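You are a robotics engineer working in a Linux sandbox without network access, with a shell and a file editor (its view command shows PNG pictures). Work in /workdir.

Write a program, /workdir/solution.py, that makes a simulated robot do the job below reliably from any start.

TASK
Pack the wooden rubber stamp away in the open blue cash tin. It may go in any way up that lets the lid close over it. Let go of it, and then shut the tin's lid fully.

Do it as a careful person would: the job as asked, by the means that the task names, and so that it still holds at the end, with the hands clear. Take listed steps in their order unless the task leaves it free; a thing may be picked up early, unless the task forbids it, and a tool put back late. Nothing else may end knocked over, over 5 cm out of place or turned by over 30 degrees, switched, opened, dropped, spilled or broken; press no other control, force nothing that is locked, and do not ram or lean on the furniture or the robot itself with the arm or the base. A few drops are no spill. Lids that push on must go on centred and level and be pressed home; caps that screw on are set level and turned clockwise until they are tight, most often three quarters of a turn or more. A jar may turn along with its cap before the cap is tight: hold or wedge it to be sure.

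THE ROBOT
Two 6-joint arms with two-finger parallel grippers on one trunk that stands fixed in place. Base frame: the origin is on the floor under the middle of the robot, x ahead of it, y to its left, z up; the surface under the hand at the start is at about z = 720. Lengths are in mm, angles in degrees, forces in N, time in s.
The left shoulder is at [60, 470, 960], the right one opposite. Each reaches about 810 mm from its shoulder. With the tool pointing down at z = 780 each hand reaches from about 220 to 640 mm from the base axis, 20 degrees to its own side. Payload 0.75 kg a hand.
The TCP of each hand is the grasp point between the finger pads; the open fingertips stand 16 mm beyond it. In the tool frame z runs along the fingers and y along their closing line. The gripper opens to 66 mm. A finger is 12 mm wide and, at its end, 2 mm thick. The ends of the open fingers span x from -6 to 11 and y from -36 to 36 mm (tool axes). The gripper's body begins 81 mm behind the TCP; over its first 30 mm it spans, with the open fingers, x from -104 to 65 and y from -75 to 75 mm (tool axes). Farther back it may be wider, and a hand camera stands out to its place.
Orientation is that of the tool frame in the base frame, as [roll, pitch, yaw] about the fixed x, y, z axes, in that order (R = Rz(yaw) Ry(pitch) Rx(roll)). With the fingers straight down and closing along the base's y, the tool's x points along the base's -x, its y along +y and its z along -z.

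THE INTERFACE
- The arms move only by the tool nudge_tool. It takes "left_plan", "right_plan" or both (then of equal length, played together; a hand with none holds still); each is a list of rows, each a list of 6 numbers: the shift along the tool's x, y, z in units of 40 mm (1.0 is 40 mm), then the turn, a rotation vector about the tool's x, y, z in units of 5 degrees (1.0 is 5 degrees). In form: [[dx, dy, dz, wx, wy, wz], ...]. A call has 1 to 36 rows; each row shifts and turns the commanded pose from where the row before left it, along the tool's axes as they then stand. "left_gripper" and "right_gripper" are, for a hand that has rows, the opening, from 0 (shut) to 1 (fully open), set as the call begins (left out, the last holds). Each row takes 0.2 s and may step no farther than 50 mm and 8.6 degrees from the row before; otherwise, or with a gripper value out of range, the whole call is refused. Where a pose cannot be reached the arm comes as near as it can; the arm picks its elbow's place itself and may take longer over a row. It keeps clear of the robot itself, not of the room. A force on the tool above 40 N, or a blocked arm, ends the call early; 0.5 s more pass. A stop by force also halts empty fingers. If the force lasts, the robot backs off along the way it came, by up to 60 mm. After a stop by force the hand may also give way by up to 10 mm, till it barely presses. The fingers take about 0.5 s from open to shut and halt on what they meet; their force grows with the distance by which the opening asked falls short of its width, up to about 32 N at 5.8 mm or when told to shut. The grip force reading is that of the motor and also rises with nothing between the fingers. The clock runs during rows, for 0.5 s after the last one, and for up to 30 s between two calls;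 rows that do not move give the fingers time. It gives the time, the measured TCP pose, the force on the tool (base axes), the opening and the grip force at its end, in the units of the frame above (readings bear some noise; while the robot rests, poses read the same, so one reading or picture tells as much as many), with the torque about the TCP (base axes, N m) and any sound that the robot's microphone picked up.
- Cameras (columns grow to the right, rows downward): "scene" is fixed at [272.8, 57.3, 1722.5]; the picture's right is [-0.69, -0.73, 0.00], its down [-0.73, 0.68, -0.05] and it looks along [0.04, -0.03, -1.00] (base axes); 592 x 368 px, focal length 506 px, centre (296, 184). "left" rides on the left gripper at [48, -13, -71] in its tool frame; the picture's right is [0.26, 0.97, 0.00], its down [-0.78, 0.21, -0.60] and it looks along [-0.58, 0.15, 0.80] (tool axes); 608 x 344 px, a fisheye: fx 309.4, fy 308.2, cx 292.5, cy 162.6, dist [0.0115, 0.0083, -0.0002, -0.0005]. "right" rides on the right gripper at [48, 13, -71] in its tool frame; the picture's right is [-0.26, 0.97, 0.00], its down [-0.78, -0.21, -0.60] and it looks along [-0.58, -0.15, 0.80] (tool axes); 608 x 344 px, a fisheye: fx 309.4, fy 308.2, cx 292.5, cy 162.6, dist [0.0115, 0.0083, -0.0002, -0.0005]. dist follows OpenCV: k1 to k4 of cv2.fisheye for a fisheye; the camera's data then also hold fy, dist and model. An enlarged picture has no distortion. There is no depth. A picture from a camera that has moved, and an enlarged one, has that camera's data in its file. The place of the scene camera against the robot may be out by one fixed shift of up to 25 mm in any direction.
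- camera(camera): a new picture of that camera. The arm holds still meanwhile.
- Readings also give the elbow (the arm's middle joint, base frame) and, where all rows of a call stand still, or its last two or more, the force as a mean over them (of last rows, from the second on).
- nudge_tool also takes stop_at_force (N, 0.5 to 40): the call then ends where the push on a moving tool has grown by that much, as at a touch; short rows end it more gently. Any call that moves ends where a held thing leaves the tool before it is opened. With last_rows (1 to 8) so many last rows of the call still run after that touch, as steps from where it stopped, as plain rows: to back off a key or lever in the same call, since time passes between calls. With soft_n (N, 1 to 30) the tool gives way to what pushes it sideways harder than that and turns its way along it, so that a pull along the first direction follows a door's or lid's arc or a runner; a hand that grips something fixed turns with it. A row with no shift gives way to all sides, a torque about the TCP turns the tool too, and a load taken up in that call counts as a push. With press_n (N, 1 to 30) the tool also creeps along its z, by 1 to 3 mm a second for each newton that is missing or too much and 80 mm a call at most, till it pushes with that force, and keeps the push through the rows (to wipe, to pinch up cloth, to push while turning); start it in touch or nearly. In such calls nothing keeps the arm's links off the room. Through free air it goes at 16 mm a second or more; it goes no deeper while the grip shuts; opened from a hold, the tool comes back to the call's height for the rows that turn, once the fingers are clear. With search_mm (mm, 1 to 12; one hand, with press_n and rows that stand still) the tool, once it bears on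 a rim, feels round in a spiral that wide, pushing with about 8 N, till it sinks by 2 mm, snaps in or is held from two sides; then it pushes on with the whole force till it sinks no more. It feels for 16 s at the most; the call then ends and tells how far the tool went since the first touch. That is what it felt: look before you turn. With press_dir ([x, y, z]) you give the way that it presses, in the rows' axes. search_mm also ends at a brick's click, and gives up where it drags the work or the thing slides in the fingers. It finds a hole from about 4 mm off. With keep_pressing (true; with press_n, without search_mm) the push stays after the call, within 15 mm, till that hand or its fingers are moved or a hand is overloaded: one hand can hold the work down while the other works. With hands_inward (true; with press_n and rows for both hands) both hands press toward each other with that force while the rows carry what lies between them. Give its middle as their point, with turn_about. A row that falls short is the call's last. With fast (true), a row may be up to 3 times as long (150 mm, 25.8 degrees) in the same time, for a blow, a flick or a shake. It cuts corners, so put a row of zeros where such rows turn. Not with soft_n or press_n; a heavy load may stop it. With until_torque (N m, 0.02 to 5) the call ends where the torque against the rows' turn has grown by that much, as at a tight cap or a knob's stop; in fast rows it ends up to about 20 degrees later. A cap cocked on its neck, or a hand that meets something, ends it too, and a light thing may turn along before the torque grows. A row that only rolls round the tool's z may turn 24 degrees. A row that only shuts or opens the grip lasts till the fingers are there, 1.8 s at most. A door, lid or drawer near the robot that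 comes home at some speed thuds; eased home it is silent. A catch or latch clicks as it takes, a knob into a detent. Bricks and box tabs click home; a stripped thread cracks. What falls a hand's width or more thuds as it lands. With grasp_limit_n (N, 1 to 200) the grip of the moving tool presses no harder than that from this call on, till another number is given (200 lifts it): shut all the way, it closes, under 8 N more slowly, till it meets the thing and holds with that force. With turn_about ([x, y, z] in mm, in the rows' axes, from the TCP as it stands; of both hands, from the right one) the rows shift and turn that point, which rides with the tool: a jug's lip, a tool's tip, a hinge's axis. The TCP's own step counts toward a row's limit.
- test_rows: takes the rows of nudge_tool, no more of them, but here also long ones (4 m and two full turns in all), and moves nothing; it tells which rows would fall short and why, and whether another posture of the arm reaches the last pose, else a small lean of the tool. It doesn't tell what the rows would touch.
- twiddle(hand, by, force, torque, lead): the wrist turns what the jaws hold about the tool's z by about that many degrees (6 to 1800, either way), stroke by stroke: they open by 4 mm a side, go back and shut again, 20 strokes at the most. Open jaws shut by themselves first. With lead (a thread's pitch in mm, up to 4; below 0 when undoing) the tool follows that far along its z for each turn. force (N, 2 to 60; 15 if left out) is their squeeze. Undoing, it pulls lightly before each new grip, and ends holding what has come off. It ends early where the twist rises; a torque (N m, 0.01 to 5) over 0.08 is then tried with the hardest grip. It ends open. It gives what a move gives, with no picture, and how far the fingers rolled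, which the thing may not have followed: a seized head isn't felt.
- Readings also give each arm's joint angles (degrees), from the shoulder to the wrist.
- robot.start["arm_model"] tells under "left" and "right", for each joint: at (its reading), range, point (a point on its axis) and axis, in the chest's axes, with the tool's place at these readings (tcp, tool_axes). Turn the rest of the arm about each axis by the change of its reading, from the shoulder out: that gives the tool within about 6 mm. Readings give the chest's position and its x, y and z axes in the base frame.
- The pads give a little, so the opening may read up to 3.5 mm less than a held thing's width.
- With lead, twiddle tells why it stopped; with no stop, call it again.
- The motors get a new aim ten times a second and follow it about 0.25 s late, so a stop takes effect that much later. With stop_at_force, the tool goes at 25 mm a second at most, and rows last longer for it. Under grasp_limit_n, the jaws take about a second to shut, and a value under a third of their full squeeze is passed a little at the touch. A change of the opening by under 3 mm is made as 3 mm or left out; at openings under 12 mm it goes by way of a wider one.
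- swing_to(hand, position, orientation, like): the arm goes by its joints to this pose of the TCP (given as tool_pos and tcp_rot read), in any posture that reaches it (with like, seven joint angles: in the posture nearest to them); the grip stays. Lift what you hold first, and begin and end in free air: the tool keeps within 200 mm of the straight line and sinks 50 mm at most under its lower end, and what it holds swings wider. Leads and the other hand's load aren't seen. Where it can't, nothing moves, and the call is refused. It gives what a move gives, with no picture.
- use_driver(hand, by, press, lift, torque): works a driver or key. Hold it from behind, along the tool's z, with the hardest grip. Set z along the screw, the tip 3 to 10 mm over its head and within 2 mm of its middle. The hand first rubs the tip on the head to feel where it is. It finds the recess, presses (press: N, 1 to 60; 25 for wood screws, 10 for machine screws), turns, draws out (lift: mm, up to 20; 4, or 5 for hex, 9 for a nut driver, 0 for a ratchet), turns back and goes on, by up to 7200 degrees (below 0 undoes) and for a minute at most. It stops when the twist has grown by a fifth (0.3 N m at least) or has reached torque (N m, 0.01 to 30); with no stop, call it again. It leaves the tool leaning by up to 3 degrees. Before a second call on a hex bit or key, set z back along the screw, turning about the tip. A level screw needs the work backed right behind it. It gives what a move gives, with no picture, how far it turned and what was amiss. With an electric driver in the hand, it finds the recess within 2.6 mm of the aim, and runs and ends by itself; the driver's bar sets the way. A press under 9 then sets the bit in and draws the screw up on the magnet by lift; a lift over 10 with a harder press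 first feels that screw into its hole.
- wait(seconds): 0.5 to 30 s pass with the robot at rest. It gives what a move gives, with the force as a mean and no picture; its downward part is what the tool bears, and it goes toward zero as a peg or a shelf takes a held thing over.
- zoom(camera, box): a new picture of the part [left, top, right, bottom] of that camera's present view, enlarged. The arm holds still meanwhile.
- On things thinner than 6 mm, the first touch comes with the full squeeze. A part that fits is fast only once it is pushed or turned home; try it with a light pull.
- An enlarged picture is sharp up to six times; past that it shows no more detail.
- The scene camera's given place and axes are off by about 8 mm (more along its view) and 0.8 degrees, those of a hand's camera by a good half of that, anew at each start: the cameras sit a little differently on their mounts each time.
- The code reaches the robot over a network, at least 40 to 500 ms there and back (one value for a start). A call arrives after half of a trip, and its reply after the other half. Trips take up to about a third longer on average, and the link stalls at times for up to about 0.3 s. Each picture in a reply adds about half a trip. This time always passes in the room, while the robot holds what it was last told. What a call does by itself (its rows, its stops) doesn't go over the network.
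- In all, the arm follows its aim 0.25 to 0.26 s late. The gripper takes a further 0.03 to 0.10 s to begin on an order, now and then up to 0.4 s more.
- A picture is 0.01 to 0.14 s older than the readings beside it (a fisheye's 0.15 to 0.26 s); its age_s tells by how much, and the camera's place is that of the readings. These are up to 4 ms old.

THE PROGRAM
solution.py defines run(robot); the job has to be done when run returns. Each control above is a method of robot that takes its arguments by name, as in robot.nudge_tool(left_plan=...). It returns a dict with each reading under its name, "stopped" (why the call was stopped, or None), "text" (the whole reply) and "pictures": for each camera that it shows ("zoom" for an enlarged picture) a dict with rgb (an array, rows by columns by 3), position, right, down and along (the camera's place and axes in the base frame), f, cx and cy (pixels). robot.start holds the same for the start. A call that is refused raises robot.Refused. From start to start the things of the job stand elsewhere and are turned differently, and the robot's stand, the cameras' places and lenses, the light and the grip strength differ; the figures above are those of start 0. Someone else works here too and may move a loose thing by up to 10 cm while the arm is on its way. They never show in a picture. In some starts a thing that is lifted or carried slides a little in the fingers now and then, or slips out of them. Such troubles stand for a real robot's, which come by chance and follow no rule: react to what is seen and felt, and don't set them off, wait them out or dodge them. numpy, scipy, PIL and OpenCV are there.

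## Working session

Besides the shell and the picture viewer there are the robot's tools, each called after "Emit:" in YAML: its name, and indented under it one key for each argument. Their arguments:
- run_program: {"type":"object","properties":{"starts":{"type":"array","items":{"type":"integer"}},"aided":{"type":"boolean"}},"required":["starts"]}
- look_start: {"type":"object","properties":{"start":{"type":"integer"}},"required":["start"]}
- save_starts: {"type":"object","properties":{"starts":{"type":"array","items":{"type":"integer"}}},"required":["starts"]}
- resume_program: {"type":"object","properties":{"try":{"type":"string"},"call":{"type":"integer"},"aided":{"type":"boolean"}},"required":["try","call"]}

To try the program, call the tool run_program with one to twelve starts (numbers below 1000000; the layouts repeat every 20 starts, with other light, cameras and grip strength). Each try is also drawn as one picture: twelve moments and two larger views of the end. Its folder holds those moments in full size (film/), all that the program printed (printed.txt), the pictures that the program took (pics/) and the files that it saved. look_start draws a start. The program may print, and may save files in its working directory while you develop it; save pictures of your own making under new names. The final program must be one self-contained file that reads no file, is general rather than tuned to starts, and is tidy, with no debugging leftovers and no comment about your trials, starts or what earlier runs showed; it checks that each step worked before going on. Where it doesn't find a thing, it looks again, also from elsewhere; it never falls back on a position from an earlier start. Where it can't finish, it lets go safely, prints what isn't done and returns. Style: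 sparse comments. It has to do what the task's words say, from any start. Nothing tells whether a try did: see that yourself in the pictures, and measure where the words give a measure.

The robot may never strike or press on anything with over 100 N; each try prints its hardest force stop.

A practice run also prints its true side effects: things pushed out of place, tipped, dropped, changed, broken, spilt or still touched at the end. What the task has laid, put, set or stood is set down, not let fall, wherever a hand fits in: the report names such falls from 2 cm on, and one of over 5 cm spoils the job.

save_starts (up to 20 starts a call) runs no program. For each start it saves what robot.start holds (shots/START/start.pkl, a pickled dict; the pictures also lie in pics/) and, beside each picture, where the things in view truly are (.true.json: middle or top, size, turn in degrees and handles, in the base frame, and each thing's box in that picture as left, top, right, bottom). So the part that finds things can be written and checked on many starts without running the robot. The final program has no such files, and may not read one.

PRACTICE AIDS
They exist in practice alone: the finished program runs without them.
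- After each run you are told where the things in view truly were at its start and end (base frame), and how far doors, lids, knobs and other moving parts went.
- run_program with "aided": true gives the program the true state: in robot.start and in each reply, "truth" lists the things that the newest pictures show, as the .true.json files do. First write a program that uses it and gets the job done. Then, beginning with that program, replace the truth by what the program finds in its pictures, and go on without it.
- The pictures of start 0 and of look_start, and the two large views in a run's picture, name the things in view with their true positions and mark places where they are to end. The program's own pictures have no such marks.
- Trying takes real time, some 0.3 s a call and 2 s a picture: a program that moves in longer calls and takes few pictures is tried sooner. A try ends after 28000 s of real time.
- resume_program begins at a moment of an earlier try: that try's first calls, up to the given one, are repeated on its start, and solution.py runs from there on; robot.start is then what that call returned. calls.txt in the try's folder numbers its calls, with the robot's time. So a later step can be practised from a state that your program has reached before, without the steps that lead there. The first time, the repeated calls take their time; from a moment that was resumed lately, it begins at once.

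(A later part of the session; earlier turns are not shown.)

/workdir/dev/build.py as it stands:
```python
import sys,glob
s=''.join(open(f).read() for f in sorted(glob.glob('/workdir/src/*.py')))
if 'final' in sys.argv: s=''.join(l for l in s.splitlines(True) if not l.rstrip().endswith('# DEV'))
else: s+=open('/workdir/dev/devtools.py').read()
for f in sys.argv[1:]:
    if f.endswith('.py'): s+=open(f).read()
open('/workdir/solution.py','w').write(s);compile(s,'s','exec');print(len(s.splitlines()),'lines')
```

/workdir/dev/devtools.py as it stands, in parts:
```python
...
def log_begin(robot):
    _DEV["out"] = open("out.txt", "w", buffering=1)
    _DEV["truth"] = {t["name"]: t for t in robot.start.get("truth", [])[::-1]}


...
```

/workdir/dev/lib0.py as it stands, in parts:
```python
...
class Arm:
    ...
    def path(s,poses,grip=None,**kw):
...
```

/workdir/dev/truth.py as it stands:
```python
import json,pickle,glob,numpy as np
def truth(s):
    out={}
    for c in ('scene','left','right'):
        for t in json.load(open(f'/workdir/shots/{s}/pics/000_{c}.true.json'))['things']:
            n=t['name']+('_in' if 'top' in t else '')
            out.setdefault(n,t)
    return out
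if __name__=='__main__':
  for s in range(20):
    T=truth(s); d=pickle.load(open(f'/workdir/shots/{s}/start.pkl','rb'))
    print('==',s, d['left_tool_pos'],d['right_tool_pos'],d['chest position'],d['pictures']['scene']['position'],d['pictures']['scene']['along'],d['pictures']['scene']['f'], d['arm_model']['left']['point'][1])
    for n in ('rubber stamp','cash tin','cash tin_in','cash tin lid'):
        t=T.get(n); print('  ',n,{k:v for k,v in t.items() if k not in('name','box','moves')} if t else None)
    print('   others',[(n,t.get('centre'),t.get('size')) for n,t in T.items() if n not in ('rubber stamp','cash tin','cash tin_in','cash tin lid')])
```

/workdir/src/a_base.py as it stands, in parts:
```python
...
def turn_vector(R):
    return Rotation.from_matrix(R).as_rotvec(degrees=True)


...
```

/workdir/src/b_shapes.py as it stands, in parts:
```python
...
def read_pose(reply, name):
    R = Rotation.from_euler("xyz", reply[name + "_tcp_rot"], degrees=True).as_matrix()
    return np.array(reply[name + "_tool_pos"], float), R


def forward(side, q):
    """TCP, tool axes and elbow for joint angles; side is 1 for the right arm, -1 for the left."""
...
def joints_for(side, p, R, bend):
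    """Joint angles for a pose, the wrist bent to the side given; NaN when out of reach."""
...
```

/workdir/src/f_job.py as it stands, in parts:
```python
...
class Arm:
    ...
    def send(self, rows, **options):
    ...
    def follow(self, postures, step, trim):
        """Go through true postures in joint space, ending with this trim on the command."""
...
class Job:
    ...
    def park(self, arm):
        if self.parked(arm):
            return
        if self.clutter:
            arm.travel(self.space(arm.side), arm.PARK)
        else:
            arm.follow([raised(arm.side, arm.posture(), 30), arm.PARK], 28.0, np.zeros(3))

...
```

```bash
cd /workdir && cat > dev/lag.py <<'E'
import pickle,sys,glob,numpy as np
np.set_printoptions(precision=2,suppress=True,linewidth=200)
def load(f):
    out=[]
    with open(f,'rb') as h:
        while True:
            try: out.append(pickle.load(h))
            except EOFError: return out
if __name__=='__main__':
  for d in sys.argv[1:]:
    M=load(d+'/moves.pkl')
    for side in (1,-1):
        m=[x for x in M if x['side']==side]
        if len(m)<10: continue
        q=np.array([x['qm'] for x in m]);qc=np.array([x['qc'] for x in m])
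        ok=np.abs(qc-q).max(1)<6
        dq=np.diff(q,axis=0);lag=(qc-q)[1:];ok=ok[1:]
        print(d,side,len(m),'ik-vs-read',np.abs(q-np.array([x['q'] for x in m])).max(0))
        for j in range(6):
            up=ok&(dq[:,j]>.3);dn=ok&(dq[:,j]<-.3)
            f=lambda v:f"{np.median(v):5.2f} ±{v.std():4.2f} n={len(v):2d}" if len(v) else '-'
            print('  j',j,'up',f(lag[up,j]),'down',f(lag[dn,j]))
E
python3 dev/lag.py runs/008_start*
```

```text
runs/008_start1 -1 35 ik-vs-read [0.08 0.17 0.24 0.27 0.11 0.21]
  j 0 up  0.24 ±0.11 n=11 down  0.93 ±0.52 n= 6
  j 1 up  0.54 ±0.20 n=16 down -0.36 ±0.93 n= 7
  j 2 up  0.16 ±0.29 n= 8 down -0.35 ±0.37 n=10
  j 3 up -0.09 ±0.45 n= 7 down -0.45 ±0.41 n=16
  j 4 up  0.33 ±0.34 n= 9 down -0.20 ±0.15 n=13
  j 5 up  0.33 ±0.43 n=17 down -0.03 ±0.40 n= 7
runs/008_start2 1 21 ik-vs-read [0.09 0.22 0.35 0.14 0.14 0.17]
  j 0 up  0.07 ±0.14 n= 7 down  0.82 ±0.58 n= 3
  j 1 up  0.37 ±0.28 n=10 down -1.93 ±0.93 n= 5
  j 2 up  0.31 ±0.42 n= 6 down -0.35 ±0.51 n= 8
  j 3 up -0.25 ±0.29 n= 9 down -0.38 ±0.15 n= 7
  j 4 up  0.21 ±0.42 n= 5 down -0.62 ±0.22 n= 9
  j 5 up  0.41 ±0.40 n=10 down -0.12 ±0.23 n= 6
runs/008_start2 -1 22 ik-vs-read [0.08 0.18 0.18 0.14 0.13 0.16]
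  j 0 up  0.19 ±0.17 n= 4 down -0.18 ±0.45 n= 7
  j 1 up  0.29 ±0.27 n= 5 down -1.94 ±0.92 n= 7
  j 2 up  0.25 ±0.43 n= 7 down  0.05 ±0.46 n= 6
  j 3 up -0.09 ±0.24 n=10 down -0.21 ±0.33 n= 5
  j 4 up  0.26 ±0.24 n= 8 down  0.37 ±0.10 n= 4
  j 5 up  0.29 ±0.37 n=11 down -0.28 ±0.51 n= 7
runs/008_start3 1 41 ik-vs-read [0.11 0.19 0.23 0.29 0.11 0.27]
  j 0 up  0.07 ±0.18 n= 7 down  0.07 ±0.50 n=11
  j 1 up  0.45 ±0.18 n=17 down -1.38 ±0.85 n= 7
  j 2 up  0.39 ±0.43 n= 7 down -0.42 ±0.21 n=14
  j 3 up -0.47 ±0.35 n=16 down  0.22 ±0.37 n=14
  j 4 up  0.04 ±0.40 n=19 down -0.50 ±0.38 n=10
  j 5 up -0.05 ±0.45 n=14 down  0.30 ±0.50 n=13
runs/008_start4 1 30 ik-vs-read [0.07 0.22 0.26 2.81 0.17 2.89]
  j 0 up -0.14 ±0.34 n= 8 down -0.35 ±0.77 n= 3
  j 1 up -0.56 ±0.53 n= 8 down -1.85 ±1.02 n= 6
  j 2 up  0.24 ±0.44 n= 5 down -0.73 ±0.09 n= 8
  j 3 up  0.22 ±0.47 n= 9 down -0.16 ±0.40 n=11
  j 4 up  0.71 ±0.16 n= 8 down -0.15 ±0.20 n= 8
  j 5 up  0.02 ±0.43 n=10 down -0.03 ±0.54 n= 9
runs/008_start4 -1 19 ik-vs-read [0.13 0.18 0.27 0.36 0.2  0.33]
  j 0 up  0.18 ±0.08 n= 4 down  0.16 ±0.49 n= 4
  j 1 up  0.14 ±0.13 n= 7 down -0.86 ±1.07 n= 6
  j 2 up  0.37 ±0.35 n= 6 down  0.02 ±0.23 n= 7
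  j 3 up  0.26 ±0.51 n= 5 down -0.11 ±0.40 n= 7
  j 4 up -0.02 ±0.41 n= 4 down -0.17 ±0.61 n=10
  j 5 up  0.12 ±0.43 n= 8 down -0.16 ±0.48 n= 4
```

```bash
cd /workdir && cat > dev/x_fric.py <<'E'


def run(robot):
    log_begin(robot)
    job = Job(robot)
    job.park(job.arms[-1])
    arm = job.arms[1]
    def to(q):
        p, R, _ = forward(1, q)
        p0, R0 = arm.command
        arm.command = (p, R)
        arm.send([np.r_[R0.T @ (p - p0) / 40, turn_vector(R0.T @ R) / 5].tolist(), [0.0] * 6])
    for q0 in ([49, 25, 60, 20, 60, 40], [60, 5, 115, -50, 40, 100]):
        q0 = np.array(q0, float)
        arm.follow([q0], 28.0, np.zeros(3))
        for j in range(6):
            q = q0.copy()
            for d in [0.7] * 4 + [-0.7] * 8 + [0.7] * 4:
                q[j] += d
                to(q)
E
python3 dev/build.py dev/x_fric.py
```

```text
1468 lines
```

Emit:
run_program:
  starts: [0,3]
  aided: true

```text
start 0: the program ran to its end; ended at 247 s after 195 calls; force stops 0; side effects: none; picture: runs/009_start0/film.png
truly, at the start (base frame, mm): rubber stamp middle [307.0, -163.0, 759.0], turned 97.0 degrees; cash tin top [455.0, 37.0, 724.0], turned 170.0 degrees; cash tin lid middle [477.0, 165.0, 854.0], turned to 105.0 degrees (shut 0.0, open 105.0); cash tin middle [455.0, 37.0, 746.0], turned 170.0 degrees; bench scale tare button middle [514.0, 275.0, 739.0], slid to -0.0 (shut 0.0, open 2.0); dial middle [640.0, -215.0, 768.0], turned to 0.0 degrees (shut 0.0, open 355.0); kitchen timer middle [640.0, -215.0, 737.0], turned -90.0 degrees; ink pad middle [560.0, -340.0, 728.0], turned -90.0 degrees
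truly, at the end (base frame, mm): rubber stamp middle [307.0, -163.0, 759.0], turned 97.0 degrees; cash tin top [455.0, 37.0, 724.0], turned 170.0 degrees; cash tin lid middle [477.0, 165.0, 854.0], turned to 105.0 degrees (shut 0.0, open 105.0); cash tin middle [455.0, 37.0, 746.0], turned 170.0 degrees; dial middle [640.0, -215.0, 768.0], turned to 0.0 degrees (shut 0.0, open 355.0); ink pad middle [560.0, -340.0, 728.0], turned -90.0 degrees; kitchen timer middle [640.0, -215.0, 737.0], turned -90.0 degrees
truly, parts that move: cash tin lid turns from 0 (shut) to 105 (open) degrees: 105 at the start, 105 to 105 on the way, 105 at the end; bench scale tare button slides from 0 (shut) to 2 (open) mm: -0 at the start, -0 to -0 on the way, -0 at the end; dial turns from 0 (shut) to 355 (open) degrees: 0 at the start, 0 to 0 on the way, 0 at the end

start 3: the program ran to its end; ended at 223 s after 195 calls; force stops 0; side effects: none; picture: runs/009_start3/film.png
truly, at the start (base frame, mm): rubber stamp middle [474.0, -155.0, 759.0], turned 172.0 degrees; cash tin top [426.0, 38.0, 724.0], turned -122.0 degrees; cash tin lid middle [315.0, 107.0, 854.0], turned to 105.0 degrees (shut 0.0, open 105.0); cash tin middle [426.0, 38.0, 746.0], turned -122.0 degrees; ink pad middle [510.0, -290.0, 728.0], turned -90.0 degrees; dial middle [590.0, -165.0, 768.0], turned to 0.0 degrees (shut 0.0, open 355.0); kitchen timer middle [590.0, -165.0, 737.0], turned -90.0 degrees
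truly, at the end (base frame, mm): rubber stamp middle [474.0, -155.0, 759.0], turned 172.0 degrees; cash tin top [426.0, 38.0, 724.0], turned -122.0 degrees; cash tin lid middle [315.0, 107.0, 854.0], turned to 105.0 degrees (shut 0.0, open 105.0); cash tin middle [426.0, 38.0, 746.0], turned -122.0 degrees; dial middle [590.0, -165.0, 768.0], turned to 0.0 degrees (shut 0.0, open 355.0); ink pad middle [510.0, -290.0, 728.0], turned -90.0 degrees; kitchen timer middle [590.0, -165.0, 737.0], turned -90.0 degrees; index card middle [475.0, -445.0, 721.0], turned -83.0 degrees; bench scale tare button middle [464.0, 325.0, 739.0], slid to -0.0 (shut 0.0, open 2.0)
truly, parts that move: cash tin lid turns from 0 (shut) to 105 (open) degrees: 105 at the start, 105 to 105 on the way, 105 at the end; dial turns from 0 (shut) to 355 (open) degrees: 0 at the start, 0 to 0 on the way, 0 at the end; bench scale tare button slides from 0 (shut) to 2 (open) mm: -0 at the start, -0 to -0 on the way, -0 at the end
```

```bash
cd /workdir && python3 - <<'E'
import sys;sys.path.insert(0,'dev')
from lag import *
for s in (0,3):
    M=[m for m in load(f'runs/009_start{s}/moves.pkl') if m['side']==1]
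    k=0
    for P in range(2):
        k+=1
        for j in range(6):
            m=M[k:k+16];k+=16
            print(s,P,j,np.array([x['qc'][j]-x['qm'][j] for x in m]))
E
```

```text
0 0 0 [ 0.11  0.12  0.12  0.28 -0.14 -0.19 -0.09 -0.27 -0.19  0.01 -0.1  -0.11  0.3   0.14  0.13  0.36]
0 0 1 [ 0.74  0.61  0.6   0.83  0.12 -0.55 -1.23 -1.94 -2.21 -1.61 -2.07 -1.7  -0.88 -0.14  0.23  0.49]
0 0 2 [ 0.55  1.09  0.33  0.27 -0.1  -0.12  0.06  0.15 -0.13 -0.09  0.27  0.58  0.72  1.08  0.81  1.1 ]
0 0 3 [ 0.05  0.04  0.03  0.12 -0.01 -0.44 -0.11 -0.39 -0.22 -0.48 -0.12 -0.48  0.06  0.11  0.26  0.46]
0 0 4 [ 0.33  0.45 -0.06  0.5  -0.4  -0.38 -0.68 -0.63 -0.39 -0.92 -0.67 -0.32  0.31 -0.15 -0.07 -0.27]
0 0 5 [ 0.36  0.24  0.34  0.57 -0.11 -0.54  0.08 -0.17 -0.39 -0.11 -0.37 -0.35  0.09  0.2   0.41  0.17]
0 1 0 [ 0.67  0.41  0.5   0.33 -0.    0.17  0.   -0.15 -0.07 -0.17 -0.1  -0.17  0.32  0.29  0.28  0.19]
0 1 1 [-0.27  0.43  0.63  0.55 -0.19 -0.88 -1.5  -1.55 -1.75 -1.69 -1.54 -1.64 -0.9  -0.2   0.44  0.51]
0 1 2 [ 0.68  0.51  0.67  0.5  -0.24 -0.26 -0.03 -0.14  0.05 -0.05 -0.04 -0.02  0.47  0.17  0.5   0.44]
0 1 3 [ 0.28  0.55  0.25  0.26  0.28  0.2   0.12  0.12 -0.12 -0.41 -0.27 -0.47  0.24  0.26  0.84  0.71]
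0 1 4 [ 0.86  0.81  0.56  0.52 -0.18 -0.12 -0.37 -0.2   0.04 -0.04  0.32 -0.23  0.42  0.23  0.5   0.28]
0 1 5 [ 0.46  0.28  0.02 -0.35 -0.4  -0.5  -0.34 -0.6  -0.39 -0.43 -0.12 -0.72  0.05 -0.11 -0.49  0.15]
3 0 0 [ 0.16  0.29  0.22  0.32 -0.12 -0.03 -0.    0.04 -0.19 -0.04 -0.03 -0.08  0.26  0.28  0.3   0.31]
3 0 1 [ 0.77  1.    0.61  0.52 -0.1  -0.86 -1.52 -1.94 -2.06 -1.88 -2.13 -1.85 -1.13 -0.42  0.07  0.36]
3 0 2 [0.76 0.33 0.88 0.61 0.12 0.05 0.16 0.28 0.44 0.69 0.56 0.3  0.29 0.46 0.25 0.73]
3 0 3 [ 0.3   0.06  0.6   0.53  0.02 -0.42  0.08 -0.48 -0.19  0.06 -0.44 -0.09  0.02  0.1   0.32  0.47]
3 0 4 [ 0.13 -0.16 -0.21  0.08 -0.82 -0.8  -0.66 -0.42 -0.5  -0.54 -0.39 -0.66 -0.1  -0.35 -0.08  0.18]
3 0 5 [-0.02  0.05  0.03  0.26 -0.03 -0.37 -0.08 -0.4   0.32 -0.26 -0.53  0.01  0.29  0.21  0.17  0.25]
3 1 0 [ 0.3   0.28  0.18  0.3  -0.01  0.14 -0.13 -0.   -0.01 -0.08  0.06 -0.01  0.31  0.22  0.22  0.14]
3 1 1 [-0.21  0.48  0.37  0.2  -0.48 -1.21 -1.6  -1.55 -1.52 -1.62 -1.61 -1.82 -1.05 -0.31  0.17  0.36]
3 1 2 [ 0.72  0.66  0.4   0.68  0.02 -0.14 -0.25 -0.33 -0.1  -0.07  0.02  0.11  0.47  0.67  0.85  0.63]
3 1 3 [ 0.63  0.12  0.42  0.75 -0.   -0.1  -0.36 -0.08 -0.28  0.43  0.3   0.28  0.26  0.92  0.97  0.69]
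3 1 4 [ 0.5   0.52  0.7   0.2  -0.12 -0.21 -0.41 -0.28 -0.49 -0.52 -0.37 -0.43  0.23  0.49  0.83  0.55]
3 1 5 [-0.36 -0.43 -0.31 -0.51 -0.56 -0.19 -0.92 -0.47 -1.09 -0.71 -0.34 -1.    0.01  0.16  0.36 -0.34]
```

```bash
cd /workdir && cat > dev/x_sync.py <<'E'


def run(robot):
    log_begin(robot)
    job = Job(robot)
    job.park(job.arms[-1])
    arm = job.arms[1]
    def to(q, **kw):
        p, R, _ = forward(1, q)
        p0, R0 = arm.command
        arm.command = (p, R)
        arm.send([np.r_[R0.T @ (p - p0) / 40, turn_vector(R0.T @ R) / 5].tolist(), [0.0] * 6], **kw)
    def probe(tag):
        for q0 in ([49, 25, 60, 20, 60, 40], [60, 5, 115, -50, 40, 100]):
            q0 = np.array(q0, float)
            arm.follow([q0], 28.0, np.zeros(3))
            L = []
            for d in (1, 2, 1, 0, -1, -2, -1, 0, 1, 2, 1, 0, -1, -2, -1, 0):
                to(q0 + d * np.array([1, 1.5, -1, 1, 1, 1]))
                p, R = read_pose(arm.reply, "right")
                L.append(joints_for(1, *arm.command, 1) - joints_for(1, p, R, 1))
            L = np.array(L)
            print(tag, L[[0, 1, 8, 9]].mean(0).round(2).tolist(), L[[4, 5, 12, 13]].mean(0).round(2).tolist())
    probe("start")
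    arm.follow([arm.PARK], 28.0, np.zeros(3))
    p, R, _ = forward(1, arm.PARK)
    r = robot.swing_to(hand="right", position=p.tolist(), orientation=Rotation.from_matrix(R).as_euler("xyz", degrees=True).tolist(), like=arm.reply["right_joint angles"])
    print(r["t"] - arm.reply["t"], r["right_tool_pos"], p, r["right_joint angles"], r["text"][:200])
    arm.reply, arm.command = r, (p, R)
    probe("swung")
    try:
        arm.send([[0, 0, -0.5, 0, 0, 0]] * 4, stop_at_force=0.5)
    except Setback as e:
        print(e)
    probe("stopped")
E
python3 dev/build.py dev/x_sync.py
```

```text
1483 lines
```

Emit:
run_program:
  starts: [0]
  aided: true

```text
start 0: the program ran to its end; ended at 150 s after 106 calls; force stops 0; side effects: none; picture: runs/010_start0/film.png
truly, at the start (base frame, mm): rubber stamp middle [307.0, -163.0, 759.0], turned 97.0 degrees; cash tin top [455.0, 37.0, 724.0], turned 170.0 degrees; cash tin lid middle [477.0, 165.0, 854.0], turned to 105.0 degrees (shut 0.0, open 105.0); cash tin middle [455.0, 37.0, 746.0], turned 170.0 degrees; bench scale tare button middle [514.0, 275.0, 739.0], slid to -0.0 (shut 0.0, open 2.0); dial middle [640.0, -215.0, 768.0], turned to 0.0 degrees (shut 0.0, open 355.0); kitchen timer middle [640.0, -215.0, 737.0], turned -90.0 degrees; ink pad middle [560.0, -340.0, 728.0], turned -90.0 degrees
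truly, at the end (base frame, mm): rubber stamp middle [307.0, -163.0, 759.0], turned 97.0 degrees; cash tin top [455.0, 37.0, 724.0], turned 170.0 degrees; cash tin lid middle [477.0, 165.0, 854.0], turned to 105.0 degrees (shut 0.0, open 105.0); cash tin middle [455.0, 37.0, 746.0], turned 170.0 degrees; dial middle [640.0, -215.0, 768.0], turned to 0.0 degrees (shut 0.0, open 355.0); ink pad middle [560.0, -340.0, 728.0], turned -90.0 degrees; kitchen timer middle [640.0, -215.0, 737.0], turned -90.0 degrees
truly, parts that move: cash tin lid turns from 0 (shut) to 105 (open) degrees: 105 at the start, 105 to 105 on the way, 105 at the end; bench scale tare button slides from 0 (shut) to 2 (open) mm: -0 at the start, -0 to -0 on the way, -0 at the end; dial turns from 0 (shut) to 355 (open) degrees: 0 at the start, 0 to 0 on the way, 0 at the end
start [0.14, 0.57, -0.17, 0.27, -0.16, -0.05] [-0.21, -1.91, 0.69, -0.06, -0.54, -0.24]
start [0.14, 0.81, -0.43, 0.04, -0.03, 0.13] [-0.21, -1.26, 0.51, -0.02, -0.32, -0.19]
1.1000000000000014 [228.0, -421.6, 1095.3] [ 229.6 -421.4 1099.5] [15.7, -34.0, 0.0, 113.8, 0.3, 100.8, 15.9] t: 54.5
left_tool_pos: [229.9, 422.1, 1099.6]
left_tcp_rot: [-179.5, 0.1, -179.8]
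left_ft_force: [2.0, -1.6, 0.9]
left_torque: [0.03, -0.01, 0.03]
left_opening: 66.0
left_grip_force: 0.0
left_joint an
swung [0.11, -0.03, -1.2, 0.37, 0.21, 0.06] [-0.17, -2.67, -0.04, -0.04, -0.28, -0.11]
swung [0.09, -0.29, -0.75, 0.02, 0.09, -0.07] [-0.21, -2.0, 0.05, -0.28, -0.18, -0.12]
the right arm stopped: stopped in row 1 (right hand): the force on the tool changed by as much as was asked; the commanded pose now lies on the row's line, as far along as the tool got
stopped [0.16, -0.01, 0.48, -0.14, -0.32, 0.26] [-0.14, -2.3, 0.88, -0.53, -0.25, 0.11]
stopped [0.19, 0.29, 0.01, 0.08, 0.3, 0.29] [-0.14, -1.79, 0.95, -0.29, 0.12, -0.03]
```

```bash
cd /workdir && python3 dev/mont.py 3 runs/008_start2/d1[4-6]_refit.jpg runs/008_start4/d15_refit.jpg runs/008_start1/d18_stamp.jpg runs/008_start2/d*_stamp.jpg  runs/007_start0/d11_stamp.jpg; cat dev/mont.py
```

```text
import sys,cv2,numpy as np,os
def mont(files,out,cols=2,w=608,h=380,labels=None):
    ims=[]
    for i,f in enumerate(files):
        im=cv2.imread(f) if isinstance(f,str) else f
        s=min(w/im.shape[1],h/im.shape[0]); im=cv2.resize(im,None,fx=s,fy=s,interpolation=cv2.INTER_AREA if s<1 else cv2.INTER_CUBIC)
        c=np.zeros((h,w,3),np.uint8); c[:im.shape[0],:im.shape[1]]=im[:h,:w]
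        lab=labels[i] if labels else (os.path.basename(f) if isinstance(f,str) else str(i))
        cv2.putText(c,lab,(4,16),0,0.5,(0,0,0),3);cv2.putText(c,lab,(4,16),0,0.5,(0,255,255),1); ims.append(c)
    while len(ims)%cols: ims.append(ims[0]*0)
    cv2.imwrite(out,np.vstack([np.hstack(ims[i:i+cols]) for i in range(0,len(ims),cols)]))
if __name__=='__main__':
    cols=int(sys.argv[1]); w=1216//cols
    mont(sys.argv[2:],'/workdir/dev/v.png',cols,w,int(w*0.625))
```

View /workdir/dev/v.png

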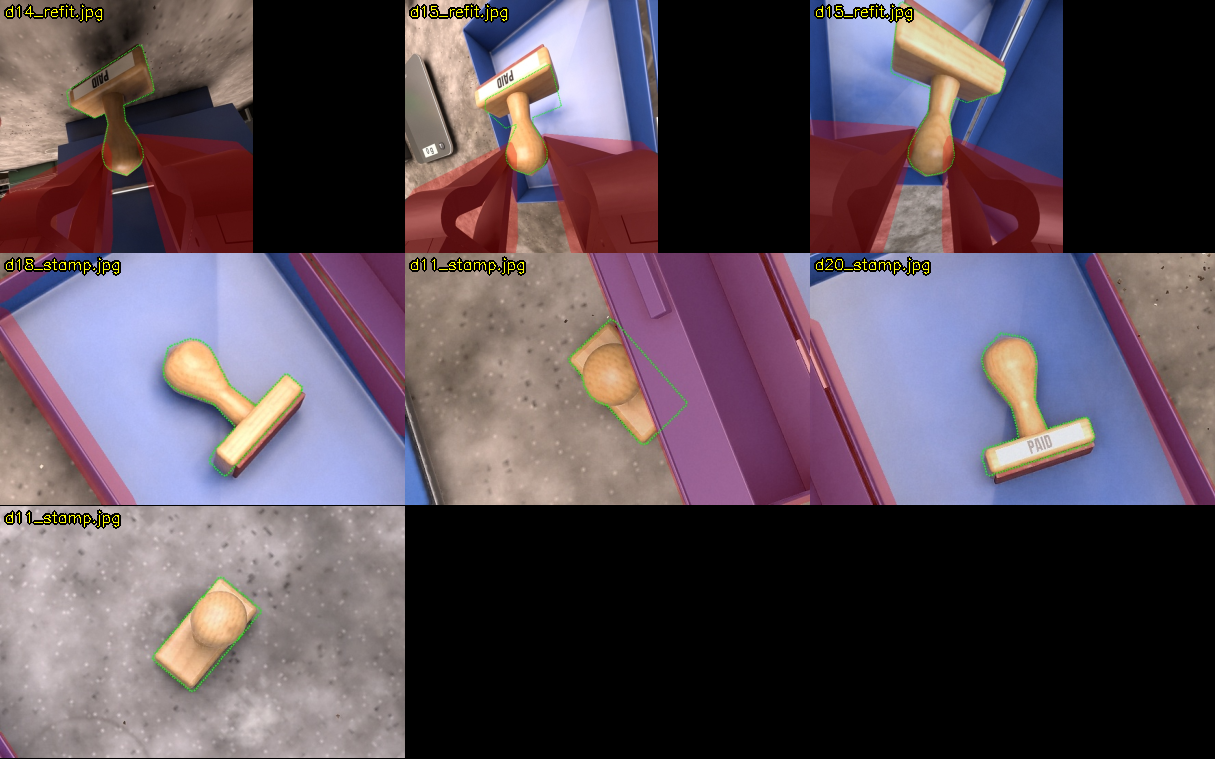

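```bash
cd /workdir && ls runs/008_start2/pics | head -70 | tr '\n' ' '; python3 - <<'E'
import cv2,numpy as np
a=[cv2.imread(f'runs/008_start2/d{n}_refit.jpg')[80:440,130:430] for n in (14,15)]
cv2.imwrite('dev/v.png',cv2.resize(np.hstack(a),None,fx=2,fy=2,interpolation=cv2.INTER_CUBIC))
E
cat dev/shape.py | head -50; cat dev/env.py
```

```text
000_left.json 000_left.png 000_right.json 000_right.png 000_scene.json 000_scene.png 004_scene.json 004_scene.png 005_zoom.json 005_zoom.png 006_scene.json 006_scene.png 008_zoom.json 008_zoom.png 010_zoom.json 010_zoom.png 012_zoom.json 012_zoom.png 014_zoom.json 014_zoom.png 018_zoom.json 018_zoom.png 019_zoom.json 019_zoom.png 022_zoom.json 022_zoom.png 023_zoom.json 023_zoom.png 026_zoom.json 026_zoom.png 027_scene.json 027_scene.png 028_zoom.json 028_zoom.png 029_scene.json 029_scene.png 032_zoom.json 032_zoom.png 035_zoom.json 035_zoom.png 040_zoom.json 040_zoom.png 045_zoom.json 045_zoom.png 047_zoom.json 047_zoom.png 055_scene.json 055_scene.png 060_zoom.json 060_zoom.png 061_scene.json 061_scene.png 062_zoom.json 062_zoom.png 063_scene.json 063_scene.png 066_zoom.json 066_zoom.png 073_zoom.json 073_zoom.png 074_scene.json 074_scene.png 086_scene.json 086_scene.png 088_zoom.json 088_zoom.png 089_scene.json 089_scene.png 091_zoom.json 091_zoom.png import sys,pickle;sys.path.insert(0,'dev')
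exec(open('src/a_base.py').read());exec(open('src/c_vision.py').read())
from mont import mont
np.set_printoptions(precision=1,suppress=True,linewidth=200)
def box(x,y,z): return combinations(x,y,z)
def tin(pos,yaw,ang,s):
    hl,hw,ht,ll,u0,u1,h0,h1=s
    R=turn(UP,yaw);L=turn(EX,ang)
    parts=[box((-hl,hl),(-hw,hw),(0,ht))]+[b@L.T+[0,-86,54] for b in (box((-ll,ll),(u0,u1),(h0,h1)),box((-35,35),(u1,178),(3,9)))]
    return [p@R.T+pos for p in parts]
TS=np.array([120,80,53,120,6,166,0,28.])
def ring(r,z): a=np.radians(np.arange(0,360,15));return np.c_[r*np.cos(a),r*np.sin(a),np.full(len(a),z)]
def stamp(pos,yaw,s):
    hl,hw,z0,z1,r0,r1,zn,ra,rb,rc,rd,zt=s;c=1.2
    base=np.vstack([box((-hl+c*(k!=0),hl-c*(k!=0)),(-hw+c*(k!=1),hw-c*(k!=1)),(z0+c*(k!=2),z1-c*(k!=2))) for k in range(3)])
    parts=[base,np.vstack([ring(r0,z1),ring(r1,zn)]),np.vstack([ring(r1,zn),ring(ra,55),ring(rb,61),ring(rc,67),ring(rd,72),[[0,0,zt]]])]
    return [p@turn(UP,yaw).T+pos for p in parts]
SS=np.array([31,16,4,20,8,6.5,38,14,15.5,14.5,10,78])
def overlay(v,parts):
    im=v.rgb[...,::-1].copy();a,b,s,n=outline(v,parts,4);P=v.project(np.vstack(parts));P=P[a]*(1-s)+P[b]*s
    for p in P: cv2.circle(im,tuple(int(round(t)) for t in p),1,(0,255,0),-1)
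    return im
if __name__=='__main__':
  ims=[];labs=[];acc={'stampz':[],'tinz':[],'scene':[]}
  for s in (1,3,7,16):
    log=pickle.load(open(f'runs/005_start{s}/log.pkl','rb'));T={t['name']:t for t in log[0]['truth'][::-1]}
    sp=np.r_[T['rubber stamp']['centre'][:2],720];sy=T['rubber stamp']['yaw'];tp=np.r_[T['cash tin']['top'][:2],720];ty=T['cash tin']['yaw']
    for i,e in enumerate(log):
        if e['tag'] not in acc: continue
        v=View(e['pic']);c=e['pose'][0] if e['pose'] else tp
        def mv(parts,x): R=turn(x[3:6]);return [(p-c-x[:3])@R+c for p in parts]
        if e['tag']=='stampz':
            v.hidden=grown(v.rgb.max(2)<0,2)
            m=lambda x: mv(stamp(sp,sy,SS+x[6:]),x);sp0=[8]*3+[4]*3;col=v.wood;sh=[.05,.05]+[2]*9+[.05]
        else:
            m=lambda x: mv(tin(tp,ty,105,TS+x[6:]),x);col=v.blue;sh=[4,4,.3,4,3,3,1,4];sp0=[8]*3+[4]*3 if e['pose'] else [25,25,15,1,1,1]
        best=None
        for st in [np.zeros(6)]+[np.random.RandomState(k).randn(6)*sp0*0.8 for k in range(8)]:
            x,q,sg=fit_outline(v,col,lambda x:m(np.r_[x,np.zeros(len(sh))]),sp0,[40,30,20,12,8,5],st)
            if best is None or q>best[1]: best=(x,q)
        x,q,sg=fit_outline(v,col,m,sp0+sh,[12,8,6,5,4,4],np.r_[best[0],np.zeros(len(sh))])
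        print(s,i,e['tag'],round(q,2),x[:6],(SS if e['tag']=='stampz' else TS)+x[6:])
        if q>0.6: acc[e['tag']].append(x[6:])
        if e['tag']!='stampz' or i==7: ims.append(overlay(v,m(x)));labs.append(f'{s} {i}')
  for k,a in acc.items(): print(k,(SS if k=='stampz' else TS)+np.median(a,0))
  mont(ims,'dev/v.png',4,320,320,labs)
import sys,pickle,glob,time;sys.path.insert(0,'/workdir/dev')
for f in sorted(glob.glob('/workdir/src/*.py')): exec(compile(open(f).read(),f,'exec'))
exec(open('/workdir/dev/devtools.py').read())
from mont import mont
from truth import truth
np.set_printoptions(precision=1,suppress=True,linewidth=200)
def overlay(v,parts,im=None,col=(0,255,0)):
    if im is None:
        im=v.rgb[...,::-1].copy();im[v.hidden]=im[v.hidden]*0.7+np.array([0,0,70])
    a,b,s,n=outline(v,parts,4);P=v.project(np.vstack(parts));P=P[a]*(1-s)+P[b]*s
    for p in P: cv2.circle(im,tuple(int(round(t)) for t in p),1,col,-1)
    return im
def undist(pic,f=420.,cx=300.,cy=260.,w=600,h=340):
    u,v=np.meshgrid(np.arange(w),np.arange(h));x=(u-cx)/f;y=(v-cy)/f;r=np.hypot(x,y)+1e-9;t=np.arctan(r);k=pic['dist']
    td=t*(1+k[0]*t**2+k[1]*t**4+k[2]*t**6+k[3]*t**8)
    rgb=cv2.remap(pic['rgb'],(pic['cx']+pic['f']*x*td/r).astype('f4'),(pic['cy']+pic['fy']*y*td/r).astype('f4'),cv2.INTER_CUBIC,borderMode=cv2.BORDER_REPLICATE)
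    return dict(pic,rgb=rgb,f=f,cx=cx,cy=cy)
```

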